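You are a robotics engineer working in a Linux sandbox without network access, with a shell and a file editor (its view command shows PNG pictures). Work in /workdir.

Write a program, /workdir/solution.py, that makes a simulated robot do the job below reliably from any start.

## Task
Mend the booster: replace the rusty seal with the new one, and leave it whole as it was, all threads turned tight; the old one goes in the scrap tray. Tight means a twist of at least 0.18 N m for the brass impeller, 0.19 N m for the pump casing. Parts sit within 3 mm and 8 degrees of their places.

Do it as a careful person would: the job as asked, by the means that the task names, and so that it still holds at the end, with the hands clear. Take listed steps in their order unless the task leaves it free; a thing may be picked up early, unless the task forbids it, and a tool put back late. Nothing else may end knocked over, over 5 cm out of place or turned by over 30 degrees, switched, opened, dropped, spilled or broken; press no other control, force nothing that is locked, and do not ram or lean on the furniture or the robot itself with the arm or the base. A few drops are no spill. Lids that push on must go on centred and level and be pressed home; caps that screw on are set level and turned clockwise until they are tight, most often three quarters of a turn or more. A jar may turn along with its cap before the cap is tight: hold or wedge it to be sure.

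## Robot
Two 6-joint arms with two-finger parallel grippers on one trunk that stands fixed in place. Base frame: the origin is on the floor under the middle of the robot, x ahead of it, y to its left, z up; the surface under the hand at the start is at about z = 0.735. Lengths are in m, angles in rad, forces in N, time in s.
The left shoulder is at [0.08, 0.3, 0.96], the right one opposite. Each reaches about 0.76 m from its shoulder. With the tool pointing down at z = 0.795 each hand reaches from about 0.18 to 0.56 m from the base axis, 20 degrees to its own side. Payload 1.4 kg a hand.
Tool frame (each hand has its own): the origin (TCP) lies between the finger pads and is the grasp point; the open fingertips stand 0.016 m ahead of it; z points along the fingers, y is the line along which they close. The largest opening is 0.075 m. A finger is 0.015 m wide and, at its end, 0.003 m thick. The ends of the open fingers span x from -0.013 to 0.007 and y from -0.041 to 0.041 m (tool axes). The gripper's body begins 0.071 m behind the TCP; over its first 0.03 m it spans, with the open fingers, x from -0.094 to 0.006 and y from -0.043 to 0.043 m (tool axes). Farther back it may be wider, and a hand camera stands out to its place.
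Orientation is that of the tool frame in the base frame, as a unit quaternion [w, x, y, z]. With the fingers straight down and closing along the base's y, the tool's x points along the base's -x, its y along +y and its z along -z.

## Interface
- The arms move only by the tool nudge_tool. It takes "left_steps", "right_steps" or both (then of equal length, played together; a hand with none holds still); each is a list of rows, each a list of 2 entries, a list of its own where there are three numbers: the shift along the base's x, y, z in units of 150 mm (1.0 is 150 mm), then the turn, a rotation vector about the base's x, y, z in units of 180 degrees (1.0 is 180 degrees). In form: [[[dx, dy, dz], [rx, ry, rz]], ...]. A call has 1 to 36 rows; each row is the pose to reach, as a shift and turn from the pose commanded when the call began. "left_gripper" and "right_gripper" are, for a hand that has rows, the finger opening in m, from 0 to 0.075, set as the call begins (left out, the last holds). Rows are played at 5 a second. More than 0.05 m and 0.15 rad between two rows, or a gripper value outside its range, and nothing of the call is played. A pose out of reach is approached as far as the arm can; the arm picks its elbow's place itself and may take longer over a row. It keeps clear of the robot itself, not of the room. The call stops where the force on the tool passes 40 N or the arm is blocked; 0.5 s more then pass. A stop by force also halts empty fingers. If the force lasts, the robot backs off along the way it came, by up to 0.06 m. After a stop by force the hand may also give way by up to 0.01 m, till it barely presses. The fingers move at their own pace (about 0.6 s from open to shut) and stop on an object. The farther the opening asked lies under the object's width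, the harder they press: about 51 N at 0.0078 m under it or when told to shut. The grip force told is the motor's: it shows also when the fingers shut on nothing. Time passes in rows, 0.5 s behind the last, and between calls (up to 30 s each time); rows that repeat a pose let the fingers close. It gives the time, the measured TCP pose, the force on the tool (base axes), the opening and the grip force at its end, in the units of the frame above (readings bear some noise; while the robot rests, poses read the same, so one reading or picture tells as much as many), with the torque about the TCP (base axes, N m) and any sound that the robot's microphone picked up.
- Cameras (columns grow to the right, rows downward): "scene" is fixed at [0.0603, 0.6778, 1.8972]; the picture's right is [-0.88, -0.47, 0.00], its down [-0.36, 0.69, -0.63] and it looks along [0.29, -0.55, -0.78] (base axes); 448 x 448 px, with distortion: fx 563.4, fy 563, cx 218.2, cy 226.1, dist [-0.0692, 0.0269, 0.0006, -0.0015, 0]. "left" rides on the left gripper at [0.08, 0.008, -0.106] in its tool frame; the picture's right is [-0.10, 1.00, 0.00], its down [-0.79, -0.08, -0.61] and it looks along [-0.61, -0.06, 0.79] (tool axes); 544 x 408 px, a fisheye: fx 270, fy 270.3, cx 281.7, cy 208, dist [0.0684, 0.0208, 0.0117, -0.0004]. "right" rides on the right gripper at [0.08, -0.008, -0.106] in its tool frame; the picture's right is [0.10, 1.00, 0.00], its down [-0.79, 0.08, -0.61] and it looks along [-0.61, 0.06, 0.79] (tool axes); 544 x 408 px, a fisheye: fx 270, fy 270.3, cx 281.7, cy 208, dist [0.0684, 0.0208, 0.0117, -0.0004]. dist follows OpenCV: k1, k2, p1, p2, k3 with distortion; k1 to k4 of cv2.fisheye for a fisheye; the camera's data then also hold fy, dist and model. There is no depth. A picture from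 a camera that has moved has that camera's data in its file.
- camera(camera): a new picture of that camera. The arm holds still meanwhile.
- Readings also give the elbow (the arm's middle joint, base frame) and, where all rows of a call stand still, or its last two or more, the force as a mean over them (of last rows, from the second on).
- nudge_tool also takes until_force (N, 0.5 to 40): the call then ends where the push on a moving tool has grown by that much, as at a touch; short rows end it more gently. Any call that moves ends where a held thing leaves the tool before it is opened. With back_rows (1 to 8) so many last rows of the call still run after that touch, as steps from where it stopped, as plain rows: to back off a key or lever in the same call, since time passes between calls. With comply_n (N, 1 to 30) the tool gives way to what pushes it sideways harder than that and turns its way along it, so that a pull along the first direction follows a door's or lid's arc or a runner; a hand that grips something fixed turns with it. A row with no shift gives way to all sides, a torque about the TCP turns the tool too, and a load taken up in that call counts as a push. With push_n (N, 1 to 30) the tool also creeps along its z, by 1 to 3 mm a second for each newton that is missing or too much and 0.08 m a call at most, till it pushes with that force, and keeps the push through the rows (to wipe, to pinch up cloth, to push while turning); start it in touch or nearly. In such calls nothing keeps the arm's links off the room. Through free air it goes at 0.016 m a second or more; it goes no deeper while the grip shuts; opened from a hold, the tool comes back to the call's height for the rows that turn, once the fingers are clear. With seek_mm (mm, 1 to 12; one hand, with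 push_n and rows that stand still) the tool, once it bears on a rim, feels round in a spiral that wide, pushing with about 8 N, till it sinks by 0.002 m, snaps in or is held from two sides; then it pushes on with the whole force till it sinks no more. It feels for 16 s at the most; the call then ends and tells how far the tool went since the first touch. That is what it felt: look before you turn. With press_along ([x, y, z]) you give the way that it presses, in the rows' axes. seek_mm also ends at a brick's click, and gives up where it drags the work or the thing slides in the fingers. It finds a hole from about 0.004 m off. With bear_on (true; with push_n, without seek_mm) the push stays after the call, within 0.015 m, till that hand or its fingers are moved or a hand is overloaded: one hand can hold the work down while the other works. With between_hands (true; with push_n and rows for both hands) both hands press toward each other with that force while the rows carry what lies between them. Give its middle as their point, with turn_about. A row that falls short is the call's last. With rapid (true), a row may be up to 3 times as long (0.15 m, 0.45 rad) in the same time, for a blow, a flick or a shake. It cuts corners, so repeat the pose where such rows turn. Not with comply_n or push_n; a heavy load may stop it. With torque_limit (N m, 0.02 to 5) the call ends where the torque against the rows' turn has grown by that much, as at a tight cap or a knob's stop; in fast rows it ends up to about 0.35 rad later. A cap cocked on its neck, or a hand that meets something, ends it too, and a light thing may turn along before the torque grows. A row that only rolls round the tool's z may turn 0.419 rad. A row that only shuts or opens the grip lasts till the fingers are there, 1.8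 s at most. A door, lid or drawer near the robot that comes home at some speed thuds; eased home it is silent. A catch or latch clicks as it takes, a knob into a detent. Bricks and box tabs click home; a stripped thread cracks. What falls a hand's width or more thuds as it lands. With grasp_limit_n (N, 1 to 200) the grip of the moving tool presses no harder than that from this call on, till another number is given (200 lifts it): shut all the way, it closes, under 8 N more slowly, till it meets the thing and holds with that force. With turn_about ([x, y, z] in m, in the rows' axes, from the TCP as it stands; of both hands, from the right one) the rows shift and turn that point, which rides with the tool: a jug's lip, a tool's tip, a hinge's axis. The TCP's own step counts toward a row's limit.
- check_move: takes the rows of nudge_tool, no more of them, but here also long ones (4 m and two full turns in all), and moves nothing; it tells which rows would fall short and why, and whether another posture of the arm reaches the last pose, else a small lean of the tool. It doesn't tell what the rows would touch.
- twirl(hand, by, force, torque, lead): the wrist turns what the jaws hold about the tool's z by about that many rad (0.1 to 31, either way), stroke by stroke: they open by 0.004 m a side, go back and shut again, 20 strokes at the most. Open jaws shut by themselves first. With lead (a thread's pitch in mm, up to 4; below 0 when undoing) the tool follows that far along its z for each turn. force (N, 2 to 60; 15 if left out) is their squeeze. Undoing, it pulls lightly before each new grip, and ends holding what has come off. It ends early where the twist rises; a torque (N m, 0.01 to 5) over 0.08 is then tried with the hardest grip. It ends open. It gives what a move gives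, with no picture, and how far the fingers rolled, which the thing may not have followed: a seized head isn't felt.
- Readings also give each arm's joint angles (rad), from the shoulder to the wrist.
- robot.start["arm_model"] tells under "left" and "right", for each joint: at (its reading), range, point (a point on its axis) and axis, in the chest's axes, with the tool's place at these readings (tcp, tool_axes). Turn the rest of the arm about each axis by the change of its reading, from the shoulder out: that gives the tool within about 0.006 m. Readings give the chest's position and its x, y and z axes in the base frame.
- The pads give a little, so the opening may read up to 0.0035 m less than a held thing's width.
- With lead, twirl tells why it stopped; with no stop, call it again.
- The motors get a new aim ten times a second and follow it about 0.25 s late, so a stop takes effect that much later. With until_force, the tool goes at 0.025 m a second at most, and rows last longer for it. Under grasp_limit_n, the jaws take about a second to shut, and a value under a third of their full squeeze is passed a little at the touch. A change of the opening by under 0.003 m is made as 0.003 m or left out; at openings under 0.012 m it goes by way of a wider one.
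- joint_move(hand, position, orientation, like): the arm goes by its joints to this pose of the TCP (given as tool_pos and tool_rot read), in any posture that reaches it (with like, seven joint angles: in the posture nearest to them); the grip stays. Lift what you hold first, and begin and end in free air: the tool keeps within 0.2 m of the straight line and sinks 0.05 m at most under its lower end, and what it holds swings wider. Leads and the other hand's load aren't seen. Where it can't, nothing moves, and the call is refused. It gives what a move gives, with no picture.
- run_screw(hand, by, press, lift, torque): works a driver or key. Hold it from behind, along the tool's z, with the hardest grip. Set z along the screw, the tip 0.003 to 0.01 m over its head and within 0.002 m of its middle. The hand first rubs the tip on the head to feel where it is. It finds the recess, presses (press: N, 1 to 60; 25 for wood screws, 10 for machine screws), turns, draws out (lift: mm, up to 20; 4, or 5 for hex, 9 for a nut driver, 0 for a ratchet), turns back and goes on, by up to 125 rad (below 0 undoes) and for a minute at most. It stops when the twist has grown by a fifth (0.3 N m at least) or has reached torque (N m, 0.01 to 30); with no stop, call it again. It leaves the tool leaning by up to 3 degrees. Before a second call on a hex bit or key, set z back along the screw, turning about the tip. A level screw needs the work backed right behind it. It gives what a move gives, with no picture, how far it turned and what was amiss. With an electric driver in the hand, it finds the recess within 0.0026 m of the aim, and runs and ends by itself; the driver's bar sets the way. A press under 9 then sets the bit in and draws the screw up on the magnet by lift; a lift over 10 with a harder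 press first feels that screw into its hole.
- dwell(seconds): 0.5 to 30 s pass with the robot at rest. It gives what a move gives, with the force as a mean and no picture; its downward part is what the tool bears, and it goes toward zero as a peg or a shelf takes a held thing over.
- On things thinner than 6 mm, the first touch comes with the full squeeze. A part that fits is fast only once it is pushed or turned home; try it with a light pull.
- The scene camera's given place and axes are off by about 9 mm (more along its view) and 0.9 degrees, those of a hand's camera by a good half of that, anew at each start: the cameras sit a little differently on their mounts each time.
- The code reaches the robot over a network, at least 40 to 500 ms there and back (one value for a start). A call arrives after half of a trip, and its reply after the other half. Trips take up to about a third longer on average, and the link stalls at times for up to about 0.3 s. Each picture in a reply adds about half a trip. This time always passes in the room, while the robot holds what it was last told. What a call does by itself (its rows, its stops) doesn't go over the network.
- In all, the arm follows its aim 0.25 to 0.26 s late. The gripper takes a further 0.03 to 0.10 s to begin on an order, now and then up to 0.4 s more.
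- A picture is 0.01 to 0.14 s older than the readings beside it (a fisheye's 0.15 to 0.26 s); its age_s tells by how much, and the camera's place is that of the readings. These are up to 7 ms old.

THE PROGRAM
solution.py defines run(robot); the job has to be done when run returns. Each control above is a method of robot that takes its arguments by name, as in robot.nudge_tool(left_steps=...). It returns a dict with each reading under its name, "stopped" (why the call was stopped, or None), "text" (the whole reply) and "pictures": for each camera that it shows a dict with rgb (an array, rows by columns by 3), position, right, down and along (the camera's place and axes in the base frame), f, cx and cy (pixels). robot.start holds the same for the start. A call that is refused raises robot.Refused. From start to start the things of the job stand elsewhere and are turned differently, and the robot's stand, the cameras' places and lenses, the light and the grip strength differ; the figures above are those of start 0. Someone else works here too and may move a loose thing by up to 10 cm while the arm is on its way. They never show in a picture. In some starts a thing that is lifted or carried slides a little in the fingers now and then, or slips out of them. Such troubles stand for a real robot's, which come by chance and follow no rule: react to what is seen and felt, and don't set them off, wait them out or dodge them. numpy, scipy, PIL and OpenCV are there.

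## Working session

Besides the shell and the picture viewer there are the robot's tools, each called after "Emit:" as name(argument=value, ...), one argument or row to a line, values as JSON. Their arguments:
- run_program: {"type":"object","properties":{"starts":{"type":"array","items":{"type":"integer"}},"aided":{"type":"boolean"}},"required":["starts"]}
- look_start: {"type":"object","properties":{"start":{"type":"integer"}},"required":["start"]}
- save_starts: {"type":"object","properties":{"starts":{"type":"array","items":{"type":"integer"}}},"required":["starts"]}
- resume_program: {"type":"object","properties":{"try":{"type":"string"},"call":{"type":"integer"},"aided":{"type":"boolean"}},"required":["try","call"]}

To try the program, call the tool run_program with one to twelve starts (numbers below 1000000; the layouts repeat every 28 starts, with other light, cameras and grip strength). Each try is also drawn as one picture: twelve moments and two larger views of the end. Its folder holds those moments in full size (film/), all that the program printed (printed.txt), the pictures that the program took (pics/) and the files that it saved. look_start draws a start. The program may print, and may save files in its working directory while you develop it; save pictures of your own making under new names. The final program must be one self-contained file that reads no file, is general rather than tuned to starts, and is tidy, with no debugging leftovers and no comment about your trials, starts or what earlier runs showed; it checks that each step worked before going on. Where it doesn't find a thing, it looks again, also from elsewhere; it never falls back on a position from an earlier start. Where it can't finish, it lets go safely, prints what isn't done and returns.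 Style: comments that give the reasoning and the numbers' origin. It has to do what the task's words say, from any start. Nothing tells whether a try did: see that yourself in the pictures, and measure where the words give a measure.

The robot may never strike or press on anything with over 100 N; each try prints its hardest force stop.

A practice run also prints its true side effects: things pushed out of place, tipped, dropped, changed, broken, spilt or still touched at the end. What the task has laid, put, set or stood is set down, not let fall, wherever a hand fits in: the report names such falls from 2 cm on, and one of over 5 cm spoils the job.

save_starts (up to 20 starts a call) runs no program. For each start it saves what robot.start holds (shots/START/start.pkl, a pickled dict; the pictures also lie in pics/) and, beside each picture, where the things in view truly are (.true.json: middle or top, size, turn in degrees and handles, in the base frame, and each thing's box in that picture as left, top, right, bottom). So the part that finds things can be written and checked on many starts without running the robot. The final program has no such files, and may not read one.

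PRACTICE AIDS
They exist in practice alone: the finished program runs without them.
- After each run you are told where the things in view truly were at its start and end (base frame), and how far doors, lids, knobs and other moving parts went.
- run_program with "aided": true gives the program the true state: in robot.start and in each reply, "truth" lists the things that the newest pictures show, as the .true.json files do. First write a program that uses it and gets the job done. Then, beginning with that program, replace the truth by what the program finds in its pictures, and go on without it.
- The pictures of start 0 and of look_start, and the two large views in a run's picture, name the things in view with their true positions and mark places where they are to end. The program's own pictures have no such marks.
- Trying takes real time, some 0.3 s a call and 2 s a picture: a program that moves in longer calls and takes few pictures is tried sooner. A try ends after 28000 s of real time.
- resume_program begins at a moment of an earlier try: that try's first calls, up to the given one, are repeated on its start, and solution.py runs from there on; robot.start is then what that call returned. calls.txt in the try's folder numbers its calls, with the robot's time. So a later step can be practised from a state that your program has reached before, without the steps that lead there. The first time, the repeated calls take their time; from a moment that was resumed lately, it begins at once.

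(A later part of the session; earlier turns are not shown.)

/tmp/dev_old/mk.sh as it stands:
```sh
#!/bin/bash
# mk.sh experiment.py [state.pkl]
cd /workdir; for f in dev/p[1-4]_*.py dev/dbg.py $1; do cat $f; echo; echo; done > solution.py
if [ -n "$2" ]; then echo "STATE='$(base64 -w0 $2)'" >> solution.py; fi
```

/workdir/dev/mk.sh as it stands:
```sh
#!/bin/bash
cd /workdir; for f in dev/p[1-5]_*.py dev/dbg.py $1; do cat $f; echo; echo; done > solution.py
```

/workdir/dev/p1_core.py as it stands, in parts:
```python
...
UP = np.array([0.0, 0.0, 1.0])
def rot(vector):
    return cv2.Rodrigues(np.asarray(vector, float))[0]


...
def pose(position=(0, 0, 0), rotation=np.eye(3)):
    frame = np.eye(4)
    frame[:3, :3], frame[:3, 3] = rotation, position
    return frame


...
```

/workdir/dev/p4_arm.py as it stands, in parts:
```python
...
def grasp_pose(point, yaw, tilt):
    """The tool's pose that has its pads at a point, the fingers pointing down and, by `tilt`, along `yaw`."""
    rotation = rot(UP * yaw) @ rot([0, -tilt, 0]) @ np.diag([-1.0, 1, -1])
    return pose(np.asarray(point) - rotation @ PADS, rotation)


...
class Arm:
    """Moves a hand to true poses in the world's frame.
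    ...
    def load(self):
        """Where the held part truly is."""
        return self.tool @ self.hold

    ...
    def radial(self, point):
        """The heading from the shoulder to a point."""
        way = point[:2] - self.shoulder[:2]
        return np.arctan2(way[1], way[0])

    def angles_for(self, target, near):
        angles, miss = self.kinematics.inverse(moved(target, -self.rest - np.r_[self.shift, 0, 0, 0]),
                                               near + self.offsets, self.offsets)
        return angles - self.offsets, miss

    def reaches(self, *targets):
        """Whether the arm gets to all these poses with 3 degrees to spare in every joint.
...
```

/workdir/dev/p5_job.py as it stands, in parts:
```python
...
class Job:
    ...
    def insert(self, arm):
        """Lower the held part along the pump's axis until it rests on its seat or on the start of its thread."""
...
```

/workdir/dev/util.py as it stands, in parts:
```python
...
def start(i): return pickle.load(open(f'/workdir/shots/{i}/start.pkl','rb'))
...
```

```bash
cd /workdir; for d in runs/0[12]*_start*; do f=$d/log.txt; [ -f $f ] || continue; grep -q "_SAB" $d/solution.py && continue; n=$(grep -c "" $f); c=$(tail -1 $f | cut -c1-4); s=$(grep -E "left the tool|slips out" $f | head -3 | cut -c1-90 | tr '\n' '|'); echo "$d $c $s"; done | awk '$2>300 || NF>2' | cut -c1-260
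```

```text
runs/019_start0  103  103  223.1       STOP stopped in row 16 (right hand): the held thing left the tool; the c|
runs/021_start1  394 
runs/021_start3  391 
runs/021_start4  269  220  572.9     STOP stopped in row 3 (right hand): the held thing left the tool; the comm|
runs/023_start1  606 
runs/023_start2  100  100  227.0       STOP stopped in row 6 (left hand): the held thing left the tool; the com|
runs/023_start3  577 
runs/023_start4  306  306  725.9       STOP stopped in row 6 (right hand): the held thing left the tool; the co|
runs/023_start5  603 
runs/023_start6  195  195  435.5       STOP stopped in row 7 (right hand): the held thing left the tool; the co|
runs/024_start10  589 
runs/024_start11  633 
runs/024_start14  567 
runs/024_start17  578  217  531.8         STOP stopped in row 18 (right hand): the held thing left the tool; the| 474 1038.6         STOP stopped in row 7 (left hand): the held thing left the tool; the c|
runs/024_start18  384  361  809.7           STOP stopped in row 11 (left hand): the held thing left the tool; th|
runs/024_start7  599 
runs/024_start8  593 
runs/028_start12  644  253  536.0         STOP stopped in row 5 (left hand): the held thing left the tool; the c| 253  536.0 TROUBLE the new seal slips out of the fingers|
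runs/028_start13  746 
runs/028_start15  599  236  509.9       STOP stopped in row 1 (right hand): the held thing left the tool; the co|
runs/028_start16  612 
runs/028_start18  591 
runs/028_start9  589 
runs/029_start19  592 
runs/029_start20  602 
runs/029_start21  586 
runs/029_start22  588 
runs/029_start23  610  309  587.6         STOP stopped in row 7 (left hand): the held thing left the tool; the c| 309  587.6 TROUBLE the impeller slips out of the fingers|
runs/029_start24  709  208  472.6         STOP stopped in row 3 (right hand): the held thing left the tool; the | 208  472.6 TROUBLE the impeller slips out of the fingers| 232  508.9         STOP stopped in row 4 (right hand): the held thing left the tool; the
runs/029_start25  585 
runs/029_start26  582 
```

```bash
cd /workdir; for d in 019_start0 021_start4 023_start2 023_start4 023_start6 024_start17 024_start18 028_start12 028_start15 029_start23 029_start24; do echo "## $d"; grep -E -B2 -A3 "left the tool" runs/$d/log.txt | grep -E "LOAD|left the|TRUTH|lower|settle|==" | cut -c1-215; done | head -70
```

```text
## 019_start0
 102  217.5   == put_down right  
 103  223.1       STOP stopped in row 16 (right hand): the held thing left the tool; the commanded pose is now the measured one
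## 021_start4
 213  562.1   settle 2 [0.4 0.6 2.4] [0.2 -0.1 0.0]
 219  570.5   lower True to 862.3 lag [3.3] [0.4 2.0 39.0] [0.1 -0.3 30.3] [0.3 -0.3 22.9] [0.2 -0.4 14.8] [0.1 0.3 7.5] [-0.5 -0.1 -0.9]
 220  572.9     STOP stopped in row 3 (right hand): the held thing left the tool; the commanded pose is now the measured one
 220  572.9   == lift_out right
 222  578.2     look r [-0.7 -1.9 894.9] y39 sh 0.96/280 sur [-0.6 0.7 -0.7] [-0.0 -0.1 0.3] pump [0.3 -0.9] [0.1] | LOAD [-1.4 -2.5 879.3] [-1.1 -0.9] sh 0.59 c 0.79 hold [5.7 0.0 20.6] err [-0.6 -1.6 1.2] ttilt 1 
## 023_start2
  99  222.8   == put_down left  
 100  227.0       STOP stopped in row 6 (left hand): the held thing left the tool; the commanded pose is now the measured one
## 023_start4
 305  722.6   == insert right
 306  725.9       STOP stopped in row 6 (right hand): the held thing left the tool; the commanded pose is now the measured one
## 023_start6
 193  432.1   == put_down right  
 195  435.5       STOP stopped in row 7 (right hand): the held thing left the tool; the commanded pose is now the measured one
## 024_start17
 216  526.7     == lift_out right
 217  531.8         STOP stopped in row 18 (right hand): the held thing left the tool; the commanded pose is now the measured one
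 217  531.8 TRUTH casing [101.0 139.0 783.0] t0 y-43.0 | diffuser [1.0 220.0 771.0] t0 y-58.0 | impeller [95.0 282.0 754.0] t0 y-31.0 | rusty seal [0.0 0.0 849.0] t0 y-88.0 | new seal [-8.0 125.0 757.0] t0 y66.0
 219  535.1   == search rusty seal  
 473 1036.4     == insert left
 474 1038.6         STOP stopped in row 7 (left hand): the held thing left the tool; the commanded pose is now the measured one
 474 1038.6 TRUTH casing [104.0 145.0 783.0] t0 y-46.0 | diffuser [1.0 0.0 863.0] t0 y-90.0 | impeller [0.0 0.0 866.0] t0 y-83.0 | rusty seal [78.0 -251.0 761.0] t0 y-122.0 | new seal [1.0 0.0 849.0] t0 y39.0
 476 1042.2   == search casing  
## 024_start18
 360  806.2       lower False to 856.3 lag [5.7] [0.5 -0.1 14.8] [1.3 -0.7 13.5] [1.2 -0.7 11.7] [1.6 -0.6 8.4] [1.8 -1.1 7.0] [2.0 -1.2 6.8]
 361  809.7           STOP stopped in row 11 (left hand): the held thing left the tool; the commanded pose is now the measured one
 361  809.7 TRUTH casing [41.0 160.0 783.0] t0 y-44.0 | diffuser [-20.0 260.0 771.0] t0 y-50.0 | impeller [0.0 0.0 870.0] t0 y-132.0 | rusty seal [73.0 -249.0 761.0] t0 y-122.0 | new seal [0.0 0.0 849.0] t0 y-10.0
 363  813.6   == search impeller  
## 028_start12
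 252  534.1     == insert left
 253  536.0         STOP stopped in row 5 (left hand): the held thing left the tool; the commanded pose is now the measured one
 253  536.0 TRUTH casing [1.0 240.0 783.0] t0 y-24.0 | diffuser [-98.0 300.0 771.0] t0 y-47.0 | impeller [86.0 138.0 754.0] t0 y-38.0 | rusty seal [76.0 -243.0 761.0] t0 y-117.0 | new seal [-130.0 165.0 757.0] t0 y-
 253  536.0 == withdraw new seal
## 028_start15
 233  502.1     lower True to 862.3 lag [2.0] [-1.6 -1.7 26.8] [0.4 0.3 23.8] [0.5 0.8 17.6] [-0.2 -0.4 8.4] [-0.3 -0.2 3.0] [-0.8 -0.8 -3.2]
 235  508.1     settle 2 [0.3 -0.2 2.2] [0.1 -0.1 0.1]
 236  509.9       STOP stopped in row 1 (right hand): the held thing left the tool; the commanded pose is now the measured one
 236  509.9     == lift_out right
 238  514.7       look r [0.3 -0.4 899.5] y40 sh 0.85/295 sur [-0.3 0.2 -0.1] [0.2 -0.1 0.1] pump [0.0 0.0] [-0.0] | LOAD [-0.7 -0.9 883.5] [-0.6 -0.9] sh 0.61 c 0.67 hold [6.2 0.2 20.8] err [-0.8 -1.1 1.5] ttilt 0 
## 029_start23
 308  585.6     == insert left
 309  587.6         STOP stopped in row 7 (left hand): the held thing left the tool; the commanded pose is now the measured one
 309  587.6 TRUTH casing [101.0 139.0 783.0] t0 y-38.0 | diffuser [42.0 260.0 771.0] t0 y-48.0 | impeller [-63.0 257.0 754.0] t0 y-8.0 | rusty seal [78.0 -252.0 761.0] t0 y-118.0 | new seal [0.0 0.0 849.0] t0 y-154.
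 309  587.6 == withdraw impeller
## 029_start24
 207  471.1     == put_down right   
 208  472.6         STOP stopped in row 3 (right hand): the held thing left the tool; the commanded pose is now the measured one
 208  472.6 TRUTH casing [-59.0 -159.0 783.0] t0 y-84.0 | diffuser [-77.0 -280.0 771.0] t0 y-129.0 | impeller [-15.0 -3.0 866.0] t53 y-67.0 | rusty seal [0.0 0.0 849.0] t0 y-91.0 | new seal [-79.0 230.0 757.0] t0 y-
 208  472.6 == withdraw impeller
 231  507.0     == put_down right   
 232  508.9         STOP stopped in row 4 (right hand): the held thing left the tool; the commanded pose is now the measured one
 232  508.9 TRUTH casing [-59.0 -159.0 783.0] t0 y-84.0 | diffuser [-77.0 -280.0 771.0] t0 y-129.0 | impeller [-14.0 -6.0 866.0] t52 y-59.0 | rusty seal [0.0 0.0 849.0] t0 y-91.0 | new seal [-79.0 230.0 757.0] t0 y-
 232  508.9 == withdraw impeller
```

```bash
cd /workdir; cat dev/x.sh; ls runs/034_start9/*.pkl runs/034_start11/*.pkl runs/034_start34/*.pkl runs/034_start49/*.pkl runs/034_start10/*.pkl| tr '\n' ' '; for s in 9 11 34 49 10; do echo "#### $s"; grep -E "DROP|TROUBLE|FOUND|plan_pick|  spot|grip True" runs/034_start$s/log.txt | awk '{k=$3$4$5$6; if(k!=p&&k!=q)print; q=p;p=k}' | sed -E 's/ +/ /g' | cut -c1-100 | awk '/DROP/{c++} c>=1' | head -44; done
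```

```text
#!/bin/bash
# x.sh experiment.py folder call
(echo "glob_state='/workdir/runs/$2/state_$3.pkl'"; cat $1) > /tmp/_x.py; /workdir/dev/mk.sh /tmp/_x.py
runs/034_start10/replies.pkl runs/034_start10/state_103.pkl runs/034_start10/state_140.pkl runs/034_start10/state_157.pkl runs/034_start10/state_161.pkl runs/034_start10/state_222.pkl runs/034_start10/state_226.pkl runs/034_start10/state_269.pkl runs/034_start10/state_273.pkl runs/034_start10/state_320.pkl runs/034_start10/state_407.pkl runs/034_start10/state_411.pkl runs/034_start10/state_430.pkl runs/034_start10/state_434.pkl runs/034_start10/state_451.pkl runs/034_start10/state_455.pkl runs/034_start10/state_472.pkl runs/034_start10/state_476.pkl runs/034_start10/state_493.pkl runs/034_start10/state_497.pkl runs/034_start10/state_514.pkl runs/034_start10/state_518.pkl runs/034_start10/state_535.pkl runs/034_start10/state_539.pkl runs/034_start10/state_556.pkl runs/034_start10/state_7.pkl runs/034_start10/state_77.pkl runs/034_start10/state_81.pkl runs/034_start10/state_99.pkl runs/034_start11/replies.pkl runs/034_start11/state_129.pkl runs/034_start11/state_151.pkl runs/034_start11/state_155.pkl runs/034_start11/state_197.pkl runs/034_start11/state_280.pkl runs/034_start11/state_284.pkl runs/034_start11/state_325.pkl runs/034_start11/state_329.pkl runs/034_start11/state_362.pkl runs/034_start11/state_365.pkl runs/034_start11/state_368.pkl runs/034_start11/state_371.pkl runs/034_start11/state_374.pkl runs/034_start11/state_377.pkl runs/034_start11/state_7.pkl runs/034_start11/state_81.pkl runs/034_start11/state_85.pkl runs/034_start34/replies.pkl runs/034_start34/state_124.pkl runs/034_start34/state_140.pkl runs/034_start34/state_144.pkl runs/034_start34/state_186.pkl runs/034_start34/state_267.pkl runs/034_start34/state_271.pkl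 runs/034_start34/state_314.pkl runs/034_start34/state_332.pkl runs/034_start34/state_336.pkl runs/034_start34/state_355.pkl runs/034_start34/state_359.pkl runs/034_start34/state_395.pkl runs/034_start34/state_413.pkl runs/034_start34/state_417.pkl runs/034_start34/state_477.pkl runs/034_start34/state_492.pkl runs/034_start34/state_496.pkl runs/034_start34/state_543.pkl runs/034_start34/state_547.pkl runs/034_start34/state_600.pkl runs/034_start34/state_603.pkl runs/034_start34/state_606.pkl runs/034_start34/state_609.pkl runs/034_start34/state_612.pkl runs/034_start34/state_615.pkl runs/034_start34/state_7.pkl runs/034_start34/state_79.pkl runs/034_start34/state_83.pkl runs/034_start49/replies.pkl runs/034_start49/state_100.pkl runs/034_start49/state_104.pkl runs/034_start49/state_108.pkl runs/034_start49/state_112.pkl runs/034_start49/state_116.pkl runs/034_start49/state_120.pkl runs/034_start49/state_124.pkl runs/034_start49/state_128.pkl runs/034_start49/state_132.pkl runs/034_start49/state_136.pkl runs/034_start49/state_140.pkl runs/034_start49/state_7.pkl runs/034_start49/state_82.pkl runs/034_start49/state_86.pkl runs/034_start49/state_92.pkl runs/034_start49/state_96.pkl runs/034_start9/replies.pkl runs/034_start9/state_125.pkl runs/034_start9/state_143.pkl runs/034_start9/state_147.pkl runs/034_start9/state_188.pkl runs/034_start9/state_192.pkl runs/034_start9/state_257.pkl runs/034_start9/state_342.pkl runs/034_start9/state_346.pkl runs/034_start9/state_385.pkl runs/034_start9/state_411.pkl runs/034_start9/state_415.pkl runs/034_start9/state_435.pkl runs/034_start9/state_439.pkl runs/034_start9/state_478.pkl runs/034_start9/state_496.pkl runs/034_start9/state_500.pkl runs/034_start9/state_567.pkl runs/034_start9/state_605.pkl runs/034_start9/state_609.pkl runs/034_start9/state_661.pkl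 runs/034_start9/state_681.pkl runs/034_start9/state_718.pkl runs/034_start9/state_722.pkl runs/034_start9/state_741.pkl runs/034_start9/state_766.pkl runs/034_start9/state_78.pkl runs/034_start9/state_816.pkl runs/034_start9/state_82.pkl runs/034_start9/state_842.pkl runs/034_start9/state_884.pkl runs/034_start9/state_9.pkl runs/034_start9/state_908.pkl runs/034_start9/state_947.pkl runs/034_start9/state_951.pkl runs/034_start9/state_981.pkl #### 9
 76 170.9 DROP casing [-3.3 -0.7 895.6] row 0 of 15
 78 172.8 TROUBLE the casing is dropped on purpose
 86 186.2 FOUND casing [-1.5 1.2 883.8] lean [1.8] [-28.3] err [-1.5 1.2 1.8] ttilt 0 tyaw -59.0 1.0
 86 186.2 plan_pick left [-28.3 27.0]
 105 219.8 grip True w 0.0396 pads-place [-0.5 0.9 67.8]
 108 226.0 spot [20.0 300.0 814.3] [11.3 26.4]
 138 262.4 grip True w 0.0602 pads-place [-0.1 -0.1 30.3]
 140 267.4 spot [20.0 180.0 776.5] [-0.0 26.9]
 141 269.1 DROP diffuser [1.2 44.0 889.5] row 2 of 10
 143 271.0 TROUBLE the diffuser is dropped on purpose
 151 284.6 FOUND diffuser [-0.1 151.6 771.0] lean [180.0] [0.0] err [-0.1 0.6 0.0] ttilt 180 tyaw 78
 151 284.6 plan_pick left [11.2 47.0]
 158 303.2 FOUND diffuser [0.6 152.5 771.0] lean [180.0] [0.0] err [0.6 1.5 0.0] ttilt 180 tyaw 78.0
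 158 303.2 plan_pick left [-56.3 47.0]
 165 322.1 FOUND diffuser [-0.1 151.8 771.0] lean [180.0] [0.0] err [-0.1 0.8 0.0] ttilt 180 tyaw 78
 165 322.1 plan_pick left [33.7 47.0]
 172 339.2 FOUND diffuser [-0.2 151.6 771.0] lean [180.0] [0.0] err [-0.2 0.6 0.0] ttilt 180 tyaw 78
 172 339.2 plan_pick left [11.3 47.0]
 179 357.1 FOUND diffuser [-0.1 151.7 771.0] lean [180.0] [0.0] err [-0.1 0.7 0.0] ttilt 180 tyaw 78
 179 357.1 plan_pick left [-45.0 47.0]
 186 375.7 FOUND diffuser [0.0 151.6 771.0] lean [180.0] [0.0] err [0.0 0.6 0.0] ttilt 180 tyaw 78.0
 186 375.7 plan_pick left [-33.7 47.0]
 188 383.1 TROUBLE the diffuser can't be gripped
 196 396.5 FOUND diffuser [0.1 151.8 771.0] lean [180.0] [0.0] err [0.1 0.8 0.0] ttilt 180 tyaw 78.0
 196 396.5 plan_pick left [33.8 47.0]
 203 414.1 FOUND diffuser [-0.2 151.6 771.0] lean [180.0] [0.0] err [-0.2 0.6 0.0] ttilt 180 tyaw 78
 203 414.1 plan_pick left [-45.0 47.0]
 210 431.6 FOUND diffuser [0.0 151.8 771.0] lean [180.0] [0.0] err [0.0 0.8 0.0] ttilt 180 tyaw 78.0
 210 431.6 plan_pick left [-45.0 43.0]
 217 449.2 FOUND diffuser [-0.1 151.8 771.0] lean [180.0] [0.0] err [-0.1 0.8 0.0] ttilt 180 tyaw 78
 217 449.2 plan_pick left [56.2 43.0]
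 224 467.4 FOUND diffuser [-0.2 151.6 771.0] lean [180.0] [0.0] err [-0.2 0.6 0.0] ttilt 180 tyaw 78
 224 467.4 plan_pick left [-0.0 35.0]
 236 485.9 grip True w 0.0597 pads-place [0.8 -0.2 -20.9]
 237 488.1 spot [100.0 120.0 782.0] [101.2 -30.0]
 257 525.8 FOUND diffuser [103.4 71.4 771.0] lean [180.0] [0.0] err [0.4 0.4 0.0] ttilt 180 tyaw -17
 270 553.1 grip True w 0.0507 pads-place [-0.3 0.2 7.0]
 277 571.5 grip True w 0.0502 pads-place [-1.1 0.9 7.5]
 284 589.9 grip True w 0.051 pads-place [-0.6 0.5 8.3]
 292 611.2 grip True w 0.0507 pads-place [-1.1 0.3 7.3]
 300 632.6 grip True w 0.0502 pads-place [-0.9 0.3 6.8]
 308 654.1 grip True w 0.0512 pads-place [-0.7 0.0 6.2]
 315 672.9 grip True w 0.0505 pads-place [-0.8 0.9 8.0]
 324 697.7 grip True w 0.0502 pads-place [-0.8 0.0 9.7]
#### 11
 79 188.6 DROP casing [-12.9 -21.7 897.0] row 1 of 15
 81 190.6 TROUBLE the casing is dropped on purpose
 91 209.6 FOUND casing [-122.2 -169.9 783.9] lean [97.6] [51.1] err [-0.2 0.1 -3.1] ttilt 90 tyaw -3
 91 209.6 plan_pick right [51.1 -10.0]
 108 235.9 grip True w 0.0448 pads-place [41.3 52.3 -9.1]
 109 238.1 spot [-100.0 -180.0 825.0] [78.8 50.0]
 129 273.6 FOUND casing [-103.2 -206.4 783.0] lean [0.0] [0.0] err [-0.2 -0.4 0.0] ttilt 0 tyaw -47.
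 146 307.8 grip True w 0.06 pads-place [1.4 1.0 33.2]
 148 312.6 spot [-20.0 -340.0 779.1] [-11.2 27.3]
 149 314.4 DROP diffuser [-4.4 -48.9 889.5] row 2 of 16
 151 316.4 TROUBLE the diffuser is dropped on purpose
 159 330.0 FOUND diffuser [-33.4 -157.6 774.3] lean [91.7] [29.5] err [1.6 0.4 -3.7] ttilt 90 tyaw -
 159 330.0 plan_pick right [18.3 -10.0]
 175 356.9 grip True w 0.06 pads-place [18.7 10.7 -1.1]
 176 359.1 spot [100.0 -140.0 780.5] [33.7 50.0]
 197 393.0 FOUND diffuser [100.9 -141.7 771.0] lean [0.0] [0.0] err [0.9 0.3 0.0] ttilt 0 tyaw -139.
 208 415.4 grip True w 0.0509 pads-place [-0.6 -0.3 5.6]
 217 440.4 grip True w 0.0502 pads-place [0.3 -0.9 10.6]
 239 500.4 grip True w 0.0498 pads-place [0.7 -0.5 10.2]
 261 560.3 grip True w 0.0498 pads-place [-0.5 -0.6 6.0]
 276 600.1 spot [0.0 -140.0 760.5] [-11.2 27.3]
 278 602.9 DROP impeller [-1.1 -45.8 894.3] row 3 of 11
 280 604.9 TROUBLE the impeller is dropped on purpose
 288 616.7 FOUND impeller [-12.1 -91.4 754.0] lean [180.0] [0.0] err [1.9 0.6 0.0] ttilt 180 tyaw 55
 288 616.7 plan_pick right [90.0 43.0]
 295 633.2 FOUND impeller [-12.1 -91.5 754.0] lean [180.0] [0.0] err [1.9 0.5 0.0] ttilt 180 tyaw 55
 302 651.0 FOUND impeller [-12.2 -91.3 754.0] lean [180.0] [0.0] err [1.8 0.7 0.0] ttilt 180 tyaw 55
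 309 668.5 FOUND impeller [-12.1 -91.4 754.0] lean [180.0] [0.0] err [1.9 0.6 0.0] ttilt 180 tyaw 55
 309 668.5 plan_pick right [-67.5 -39.0]
 316 687.5 FOUND impeller [-12.0 -91.5 754.0] lean [180.0] [0.0] err [2.0 0.5 0.0] ttilt 180 tyaw 55
 316 687.5 plan_pick right [90.0 43.0]
 323 705.0 FOUND impeller [-12.3 -91.5 754.0] lean [180.0] [0.0] err [1.7 0.5 0.0] ttilt 180 tyaw 55
 325 712.0 TROUBLE the impeller can't be gripped
 333 725.2 FOUND impeller [-12.1 -91.5 754.0] lean [180.0] [0.0] err [1.9 0.5 0.0] ttilt 180 tyaw 55
 333 725.2 plan_pick right [-67.5 -30.0]
 340 743.4 plan_pick right [-67.5 -39.0]
 347 761.9 FOUND impeller [-12.1 -91.6 754.0] lean [180.0] [0.0] err [1.9 0.4 0.0] ttilt 180 tyaw 55
 347 761.9 plan_pick right [78.7 35.0]
 361 785.7 grip True w 0.0509 pads-place [-1.4 -0.7 -0.9]
 362 787.9 TROUBLE there is no room on the board for the impeller
#### 34
 77 182.6 DROP casing [-14.6 -44.6 900.1] row 2 of 16
 79 184.8 TROUBLE the casing is dropped on purpose
 89 204.8 FOUND casing [-71.4 -256.5 789.1] lean [89.4] [65.9] err [-1.4 0.5 2.1] ttilt 90 tyaw -24.
 89 204.8 plan_pick right [77.2 -20.0]
 104 230.0 grip True w 0.0397 pads-place [27.7 60.5 6.4]
 105 232.5 spot [-60.0 -180.0 822.2] [33.8 50.0]
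 124 264.5 FOUND casing [-93.3 -192.1 783.0] lean [0.0] [0.0] err [-0.3 -0.1 0.0] ttilt 0 tyaw -56.0
 135 283.6 grip True w 0.0601 pads-place [-0.8 0.4 31.2]
 137 288.6 spot [100.0 -140.0 777.4] [45.0 27.0]
 138 290.5 DROP diffuser [27.1 -41.0 890.0] row 2 of 9
 140 292.6 TROUBLE the diffuser is dropped on purpose
 148 306.9 FOUND diffuser [99.4 -153.0 774.8] lean [90.2] [122.1] err [2.4 -1.0 -3.2] ttilt 90 tyaw 
 148 306.9 plan_pick right [122.1 -20.0]
 165 340.9 grip True w 0.0598 pads-place [-12.2 18.9 -0.8]
 166 343.2 spot [-20.0 -260.0 778.3] [45.0 50.0]
 186 377.6 FOUND diffuser [-1.0 -245.0 771.0] lean [0.0] [0.0] err [0.0 0.0 0.0] ttilt 0 tyaw -162.0
 197 400.1 grip True w 0.051 pads-place [-0.0 -0.8 7.9]
 204 419.1 grip True w 0.0506 pads-place [-0.6 -0.4 7.3]
 211 438.4 grip True w 0.0504 pads-place [-0.5 -0.1 7.1]
 220 463.8 grip True w 0.051 pads-place [0.2 -0.7 6.4]
 228 485.9 grip True w 0.0498 pads-place [-0.6 -0.8 6.2]
 235 505.0 grip True w 0.0508 pads-place [-1.0 -0.3 8.2]
 251 550.1 grip True w 0.05 pads-place [-0.8 0.1 8.0]
 263 581.5 spot [20.0 -140.0 760.5] [-22.5 27.3]
 265 583.9 DROP impeller [-0.6 -11.3 896.9] row 1 of 13
 267 586.0 TROUBLE the impeller is dropped on purpose
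 279 612.7 FOUND impeller [-5.0 -17.3 866.0] lean [77.2] [-106.4] err [0.0 -0.3 1.0] ttilt 77 tyaw -
 279 612.7 plan_pick right [73.6 50.0]
 293 633.7 grip True w 0.05 pads-place [-2.3 -5.3 2.3]
 294 636.0 spot [100.0 -80.0 760.5] [-78.7 -24.6]
 314 671.8 FOUND impeller [101.4 -79.1 754.0] lean [0.0] [0.0] err [0.4 -0.1 0.0] ttilt 0 tyaw 147.0
 326 691.4 grip True w 0.025 pads-place [-0.0 -1.4 16.8]
 330 698.7 DROP rusty seal [7.1 -22.2 893.5] row 1 of 13
 332 700.8 TROUBLE the rusty seal is dropped on purpose
 340 713.1 FOUND rusty seal [5.0 -19.3 855.1] lean [12.5] [127.2] err [-0.0 -0.3 1.1] ttilt 16 tyaw 
 340 713.1 plan_pick right [71.0 20.0]
 351 732.4 grip True w 0.0248 pads-place [-2.5 4.1 15.2]
 353 736.1 DROP rusty seal [0.9 -22.6 889.5] row 0 of 15
 355 738.3 TROUBLE the rusty seal is dropped on purpose
 363 750.2 FOUND rusty seal [-3.9 -18.6 853.5] lean [10.9] [84.0] err [0.1 0.4 -1.5] ttilt 13 tyaw -
 363 750.2 plan_pick right [50.3 20.0]
 375 772.2 grip True w 0.025 pads-place [0.3 3.1 15.8]
 395 797.2 plan_pick left [-135.0 27.0]
 411 830.3 DROP new seal [-43.2 62.6 893.9] row 10 of 18
#### 49
 80 188.9 DROP casing [-14.4 -44.6 897.9] row 2 of 16
 82 191.0 TROUBLE the casing is dropped on purpose
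 92 210.3 FOUND casing [-67.9 -170.4 783.0] lean [180.0] [0.0] err [-0.9 -0.4 -0.0] ttilt 180 tyaw 1
 92 210.3 TROUBLE no hand gets at the casing
 100 228.1 FOUND casing [-68.0 -170.4 783.0] lean [180.0] [0.0] err [-1.0 -0.4 -0.0] ttilt 180 tyaw 
 108 245.0 FOUND casing [-67.9 -170.5 783.0] lean [180.0] [0.0] err [-0.9 -0.5 -0.0] ttilt 180 tyaw 
 116 263.6 FOUND casing [-68.6 -169.9 783.0] lean [180.0] [0.0] err [-1.6 0.1 -0.0] ttilt 180 tyaw 1
 124 280.2 FOUND casing [-67.9 -170.5 783.0] lean [180.0] [0.0] err [-0.9 -0.5 -0.0] ttilt 180 tyaw 
 132 297.8 FOUND casing [-67.9 -170.4 783.0] lean [180.0] [0.0] err [-0.9 -0.4 -0.0] ttilt 180 tyaw 
 140 313.6 FOUND casing [-67.8 -170.4 783.0] lean [180.0] [0.0] err [-0.8 -0.4 -0.0] ttilt 180 tyaw 
#### 10
 75 185.2 DROP casing [-2.2 -0.8 895.8] row 0 of 15
 77 188.4 TROUBLE the casing is dropped on purpose
 85 200.5 FOUND casing [-1.8 1.5 875.9] lean [6.8] [176.6] err [5.2 2.5 -3.1] ttilt 7 tyaw -63.0 1.0
 85 200.5 plan_pick right [30.4 35.0]
 95 219.6 grip True w 0.0397 pads-place [-8.2 -2.2 66.6]
 96 221.9 spot [-60.0 -200.0 814.1] [-0.0 28.0]
 97 223.7 DROP casing [-9.3 -0.8 898.7] row 0 of 11
 99 226.0 TROUBLE the casing is dropped on purpose
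 107 241.3 FOUND casing ON PUMP 1.15 views 2
 122 272.2 grip True w 0.0394 pads-place [-0.0 1.1 67.2]
 125 278.8 spot [-100.0 -120.0 814.3] [11.2 26.6]
 152 315.1 grip True w 0.0597 pads-place [0.5 0.3 32.5]
 154 320.2 spot [-20.0 -340.0 779.2] [-33.8 27.4]
 155 322.1 DROP diffuser [-4.1 -24.4 891.3] row 1 of 16
 157 324.3 TROUBLE the diffuser is dropped on purpose
 165 338.0 FOUND diffuser [-24.4 -98.1 771.0] lean [180.0] [0.0] err [-0.4 -0.1 0.0] ttilt 180 tyaw 
 165 338.0 plan_pick right [101.2 47.0]
 172 360.8 FOUND diffuser [-24.2 -98.2 771.0] lean [180.0] [0.0] err [-0.2 -0.2 0.0] ttilt 180 tyaw 
 172 360.8 plan_pick right [-67.5 -39.0]
 183 381.3 plan_pick right [0.0 20.0]
 193 403.0 FOUND diffuser [-24.3 -98.1 771.0] lean [180.0] [0.0] err [-0.3 -0.1 0.0] ttilt 180 tyaw 
 193 403.0 plan_pick right [-67.5 -39.0]
 217 442.7 plan_pick right [22.5 20.0]
 222 451.9 TROUBLE the diffuser can't be gripped
 230 468.5 FOUND diffuser [-24.4 -98.1 771.0] lean [180.0] [0.0] err [-0.4 -0.1 0.0] ttilt 180 tyaw 
 230 468.5 plan_pick right [33.8 20.0]
 237 487.1 FOUND diffuser [-24.3 -98.1 771.0] lean [180.0] [0.0] err [-0.3 -0.1 0.0] ttilt 180 tyaw 
 237 487.1 plan_pick right [33.8 27.0]
 244 506.4 FOUND diffuser [-24.4 -98.1 771.0] lean [180.0] [0.0] err [-0.4 -0.1 0.0] ttilt 180 tyaw 
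 244 506.4 plan_pick right [101.3 43.0]
 251 528.5 plan_pick right [101.3 47.0]
 258 553.3 FOUND diffuser [-24.3 -98.1 771.0] lean [180.0] [0.0] err [-0.3 -0.1 0.0] ttilt 180 tyaw 
 258 553.3 plan_pick right [0.0 20.0]
 267 576.0 FOUND diffuser [-24.4 -98.1 771.0] lean [180.0] [0.0] err [-0.4 -0.1 0.0] ttilt 180 tyaw 
 267 576.0 plan_pick right [101.2 47.0]
 269 586.2 TROUBLE the diffuser can't be gripped
 277 604.1 FOUND diffuser [-24.3 -98.1 771.0] lean [180.0] [0.0] err [-0.3 -0.1 0.0] ttilt 180 tyaw 
 277 604.1 plan_pick right [101.3 47.0]
 284 627.2 plan_pick right [-11.3 27.0]
 298 654.3 grip True w 0.06 pads-place [-0.7 0.0 -21.4]
 299 656.7 spot [100.0 -120.0 782.9] [-90.0 -40.0]
 320 697.0 FOUND diffuser [98.1 -138.0 779.4] lean [89.6] [86.1] err [-0.9 -1.0 1.4] ttilt 90 tyaw -
 332 723.5 grip True w 0.0508 pads-place [0.4 -0.7 6.4]
 340 746.3 grip True w 0.0502 pads-place [-0.5 -0.6 7.3]
```

```bash
cd /workdir; cat dev/env.py | head -30; cat > /tmp/ho.py <<'EOF'
import sys,pickle; sys.path.insert(0,'/workdir/dev')
import glob
for f in sorted(glob.glob('/workdir/dev/p[1-5]_*.py')): exec(open(f).read())
np.set_printoptions(suppress=True,precision=2,linewidth=200)
class R: start=pickle.load(open('/workdir/shots/0/start.pkl','rb'))
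L,Rr=Arm(R,'left'),Arm(R,'right')
print(np.degrees(L.kinematics.limits).T, L.kinematics.points, L.kinematics.axes)
for tg in (0.0,0.47):
  for P in ([.36,0,1.0],[.42,0,1.0],[.42,0,1.06]):
    print('tilt',tg,P)
    for el in (0,0.35,0.7):
        ok=[]
        for az in (-.3,0,.3):
          for roll in np.arange(12)*np.pi/6:
            M=pose(P,rot(UP*(az-np.pi/2))@rot([0,np.pi/2-el,0])@rot(UP*roll))
            g=M@pose(rotation=rot([np.pi,0,0]))@grasp_pose([0,0,0],0,tg)
            if not L.reaches(g,g@pose([0,0,-.06])): continue
            for s in (-1,1):
                t=M@grasp_pose([0,0,0],s*np.pi/2,0.45)
                if Rr.reaches(t,t@pose([0,0,-.1])): ok.append((az,round(np.degrees(roll)),s))
        print(' el',el,len(ok),ok[:14])
EOF
python3 /tmp/ho.py
```

```text
import sys,time,re,os; sys.path.insert(0,'/workdir/dev')
from util import *
for _f in sorted(glob.glob('/workdir/dev/p[1-5]_*.py'))+['/workdir/dev/ba.py']: exec(compile(open(_f).read(),_f,'exec'))
def rectify(p,frame,origin,ex,ey,xr,yr,S=8,gamma=0.55,grid=True):
    """view of a plane; xr, yr in mm; y upward"""
    xs=np.arange(xr[0],xr[1],1/S); ys=np.arange(yr[1],yr[0],-1/S); X,Y=np.meshgrid(xs,ys)
    P=np.asarray(origin)+X[...,None]*1e-3*ex+Y[...,None]*1e-3*ey
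    m=p.project(apply(frame,P)).astype(np.float32)
    im=cv2.remap(np.ascontiguousarray(p.data['rgb'][...,::-1]),m,None,cv2.INTER_CUBIC)
    im=(255*(im/255.)**gamma).astype(np.uint8)
    if grid:
        for x in range(-(-xr[0]//5)*5,xr[1],5):
            for y in range(-(-yr[0]//5)*5,yr[1],5): cv2.circle(im,(int((x-xr[0])*S),int((yr[1]-y)*S)),1,(0,255,0) if x%10==0 and y%10==0 else (255,255,0),-1)
        for x in range(-(-xr[0]//10)*10,xr[1],10): cv2.putText(im,str(x),(int((x-xr[0])*S)-8,12),0,.4,(0,0,255))
        for y in range(-(-yr[0]//10)*10,yr[1],10): cv2.putText(im,str(y),(0,int((yr[1]-y)*S)+4),0,.4,(0,0,255))
    return im
def side_view(p,frame,xr,yr,c=(0,0,0),**k):
    eye=inv(frame)[:3,3]; d=unit((np.asarray(c)-eye)*[1,1,0]); return rectify(p,frame,np.asarray(c,float),np.cross(d,UP),UP,xr,yr,**k)
def top_view(p,frame,z,r,c=(0,0),**k): return rectify(p,frame,np.array([c[0],c[1],z]),np.array([1.,0,0]),np.array([0,1.,0]),(-r,r),(-r,r),**k)
def zoom(p,f,height,radius,label='',size=400):
    c=p.project(apply(f.frame,[0,0,height/2])).astype(int); r=int((radius*1.4+.004)*270/np.linalg.norm(apply(f.frame,[0,0,height/2])))
    S=max(2,int(round(size/2/r))); x0,y0=max(c[0]-r,0),max(c[1]-r,0)
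    im=cv2.resize(draw(p,[f],S,(x0,y0,x0+2*r,y0+2*r)),(size,size)); cv2.putText(im,label,(5,15),0,.5,(0,255,255)); return im
[[-148.  -88.    2.  -88.    2. -118.]
 [ 173.  118.  175.   88.  178.  118.]] [[0.06 0.3  0.92]
 [0.08 0.3  0.96]
 [0.2  0.3  1.2 ]
 [0.44 0.3  1.13]
 [0.48 0.3  1.06]
 [0.44 0.3  1.02]] [[ 0.    0.   -1.  ]
 [ 0.    1.    0.  ]
 [ 0.    1.    0.  ]
 [ 0.    1.    0.  ]
 [ 1.   -0.   -0.02]
 [ 0.02  0.    1.  ]]
tilt 0.0 [0.36, 0, 1.0]
 el 0 5 [(0, 150, -1), (0, 180, -1), (0.3, 120, -1), (0.3, 150, -1), (0.3, 180, -1)]
 el 0.35 0 []
 el 0.7 0 []
tilt 0.0 [0.42, 0, 1.0]
 el 0 5 [(0, 150, -1), (0, 180, -1), (0.3, 120, -1), (0.3, 150, -1), (0.3, 180, -1)]
 el 0.35 0 []
 el 0.7 0 []
tilt 0.0 [0.42, 0, 1.06]
 el 0 5 [(0, 150, -1), (0, 180, -1), (0.3, 120, -1), (0.3, 150, -1), (0.3, 180, -1)]
 el 0.35 0 []
 el 0.7 0 []
tilt 0.47 [0.36, 0, 1.0]
 el 0 0 []
 el 0.35 0 []
 el 0.7 0 []
tilt 0.47 [0.42, 0, 1.0]
 el 0 1 [(-0.3, 0, 1)]
 el 0.35 0 []
 el 0.7 0 []
tilt 0.47 [0.42, 0, 1.06]
 el 0 0 []
 el 0.35 0 []
 el 0.7 0 []
```

```bash
cd /workdir; cat > /tmp/ho.py <<'EOF'
import sys,pickle,time; sys.path.insert(0,'/workdir/dev')
import glob
for f in sorted(glob.glob('/workdir/dev/p[1-5]_*.py')): exec(open(f).read())
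np.set_printoptions(suppress=True,precision=2,linewidth=200)
class R: start=pickle.load(open('/workdir/shots/0/start.pkl','rb'))
L,Rr=Arm(R,'left'),Arm(R,'right')
def margin(a,t):
    ang=np.r_[a.radial(t[:3,3]),.8,1.4,.6,np.pi/2,0]
    ang,m=a.angles_for(t,ang)
    return np.degrees(np.abs(ang[:,None]-a.kinematics.limits).min()),np.degrees(ang)
for P in ([.36,0,1.0],[.45,0,1.0],[.42,0,1.1]):
  for tg in (-.4,0.0,0.25,0.5):
    for tt in (0,0.25):
        ok=[]
        for az in (-.6,-.3,0,.3,.6):
          for roll in np.arange(12)*np.pi/6:
            M=pose(P,rot(UP*(az-np.pi/2))@rot([0,np.pi/2,0])@rot(UP*roll))
            g=M@pose(rotation=rot([np.pi,0,0]))@grasp_pose([0,0,0],0,tg)
            if not L.reaches(g,g@pose([0,0,-.05])): continue
            for s in (-1,1):
                t=M@grasp_pose([0,0,0],s*np.pi/2,tt)
                if Rr.reaches(t,t@pose([0,0,-.07])): ok.append((round(min(margin(L,g)[0],margin(Rr,t)[0])),az,round(np.degrees(roll)),s))
        print(P,tg,tt,len(ok),sorted(ok)[::-1][:5])
EOF
time python3 /tmp/ho.py
```

```text
[0.36, 0, 1.0] -0.4 0 9 [(27, -0.3, 240, -1), (23, -0.3, 210, -1), (21, 0, 150, 1), (20, 0, 240, -1), (19, 0, 210, -1)]
[0.36, 0, 1.0] -0.4 0.25 9 [(18, 0, 180, -1), (15, 0.3, 180, -1), (15, 0.3, 150, -1), (15, -0.3, 180, 1), (15, -0.3, 180, -1)]
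[0.36, 0, 1.0] 0.0 0 7 [(20, 0, 240, -1), (20, 0, 150, 1), (19, 0, 210, -1), (19, 0, 120, 1), (18, 0, 180, -1)]
[0.36, 0, 1.0] 0.0 0.25 6 [(18, 0, 180, -1), (15, 0.3, 180, -1), (15, 0.3, 150, -1), (14, 0.3, 120, -1), (13, 0.3, 90, -1)]
[0.36, 0, 1.0] 0.25 0 7 [(18, 0, 90, 1), (15, -0.3, 90, 1), (15, -0.3, 60, 1), (14, -0.3, 30, 1), (13, -0.3, 0, 1)]
[0.36, 0, 1.0] 0.25 0.25 3 [(13, 0.3, 90, -1), (13, -0.3, 0, 1), (13, -0.3, 0, -1)]
[0.36, 0, 1.0] 0.5 0 10 [(24, -0.3, 60, 1), (21, -0.3, 30, 1), (21, -0.6, 30, 1), (19, -0.3, 90, 1), (17, -0.3, 0, 1)]
[0.36, 0, 1.0] 0.5 0.25 3 [(15, -0.3, 0, 1), (15, -0.3, 0, -1), (13, 0.3, 90, -1)]
[0.45, 0, 1.0] -0.4 0 8 [(25, -0.3, 240, -1), (23, -0.3, 210, -1), (18, 0, 180, 1), (18, 0, 150, 1), (16, 0, 270, -1)]
[0.45, 0, 1.0] -0.4 0.25 4 [(27, 0, 180, -1), (12, 0.3, 150, -1), (12, 0.3, 120, -1), (11, 0, 150, -1)]
[0.45, 0, 1.0] 0.0 0 7 [(16, 0, 180, 1), (15, 0, 240, -1), (15, 0, 210, -1), (15, 0, 150, 1), (15, 0, 120, 1)]
[0.45, 0, 1.0] 0.0 0.25 4 [(16, 0, 180, -1), (12, 0.3, 150, -1), (12, 0.3, 120, -1), (11, 0, 150, -1)]
[0.45, 0, 1.0] 0.25 0 5 [(16, 0, 90, 1), (12, -0.3, 60, 1), (12, -0.3, 30, 1), (11, 0, 60, 1), (11, -0.3, 90, 1)]
[0.45, 0, 1.0] 0.25 0.25 1 [(10, 0.3, 120, -1)]
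[0.45, 0, 1.0] 0.5 0 6 [(27, -0.3, 90, 1), (27, -0.3, 60, 1), (27, -0.3, 30, 1), (16, 0, 90, 1), (14, 0, 60, 1)]
[0.45, 0, 1.0] 0.5 0.25 0 []
[0.42, 0, 1.1] -0.4 0 7 [(26, -0.3, 240, -1), (24, -0.3, 210, -1), (20, 0, 180, 1), (17, 0, 270, -1), (16, 0, 240, -1)]
[0.42, 0, 1.1] -0.4 0.25 6 [(29, 0, 210, -1), (28, 0, 180, -1), (24, -0.3, 210, -1), (23, -0.3, 240, -1), (13, 0.3, 180, -1)]
[0.42, 0, 1.1] 0.0 0 7 [(17, 0, 180, 1), (16, 0, 240, -1), (16, 0, 210, -1), (16, 0, 150, 1), (16, 0, 120, 1)]
[0.42, 0, 1.1] 0.0 0.25 5 [(18, 0, 210, -1), (17, 0, 180, -1), (13, 0.3, 180, -1), (13, 0.3, 150, -1), (10, 0, 150, -1)]
[0.42, 0, 1.1] 0.25 0 6 [(18, 0, 120, 1), (17, 0, 90, 1), (13, -0.3, 90, 1), (13, -0.3, 60, 1), (12, -0.3, 30, 1)]
[0.42, 0, 1.1] 0.25 0.25 5 [(13, 0.3, 180, -1), (13, 0.3, 150, -1), (13, -0.3, 90, 1), (13, -0.3, 60, 1), (12, -0.3, 30, 1)]
[0.42, 0, 1.1] 0.5 0 8 [(28, -0.3, 90, 1), (27, -0.3, 60, 1), (26, -0.3, 30, 1), (17, 0, 90, 1), (15, 0, 120, 1)]
[0.42, 0, 1.1] 0.5 0.25 5 [(26, -0.3, 30, 1), (23, -0.3, 60, 1), (16, -0.3, 90, 1), (14, -0.6, 60, 1), (10, -0.6, 90, 1)]
real	0m12.495s
user	0m12.670s
sys	0m0.024s
```

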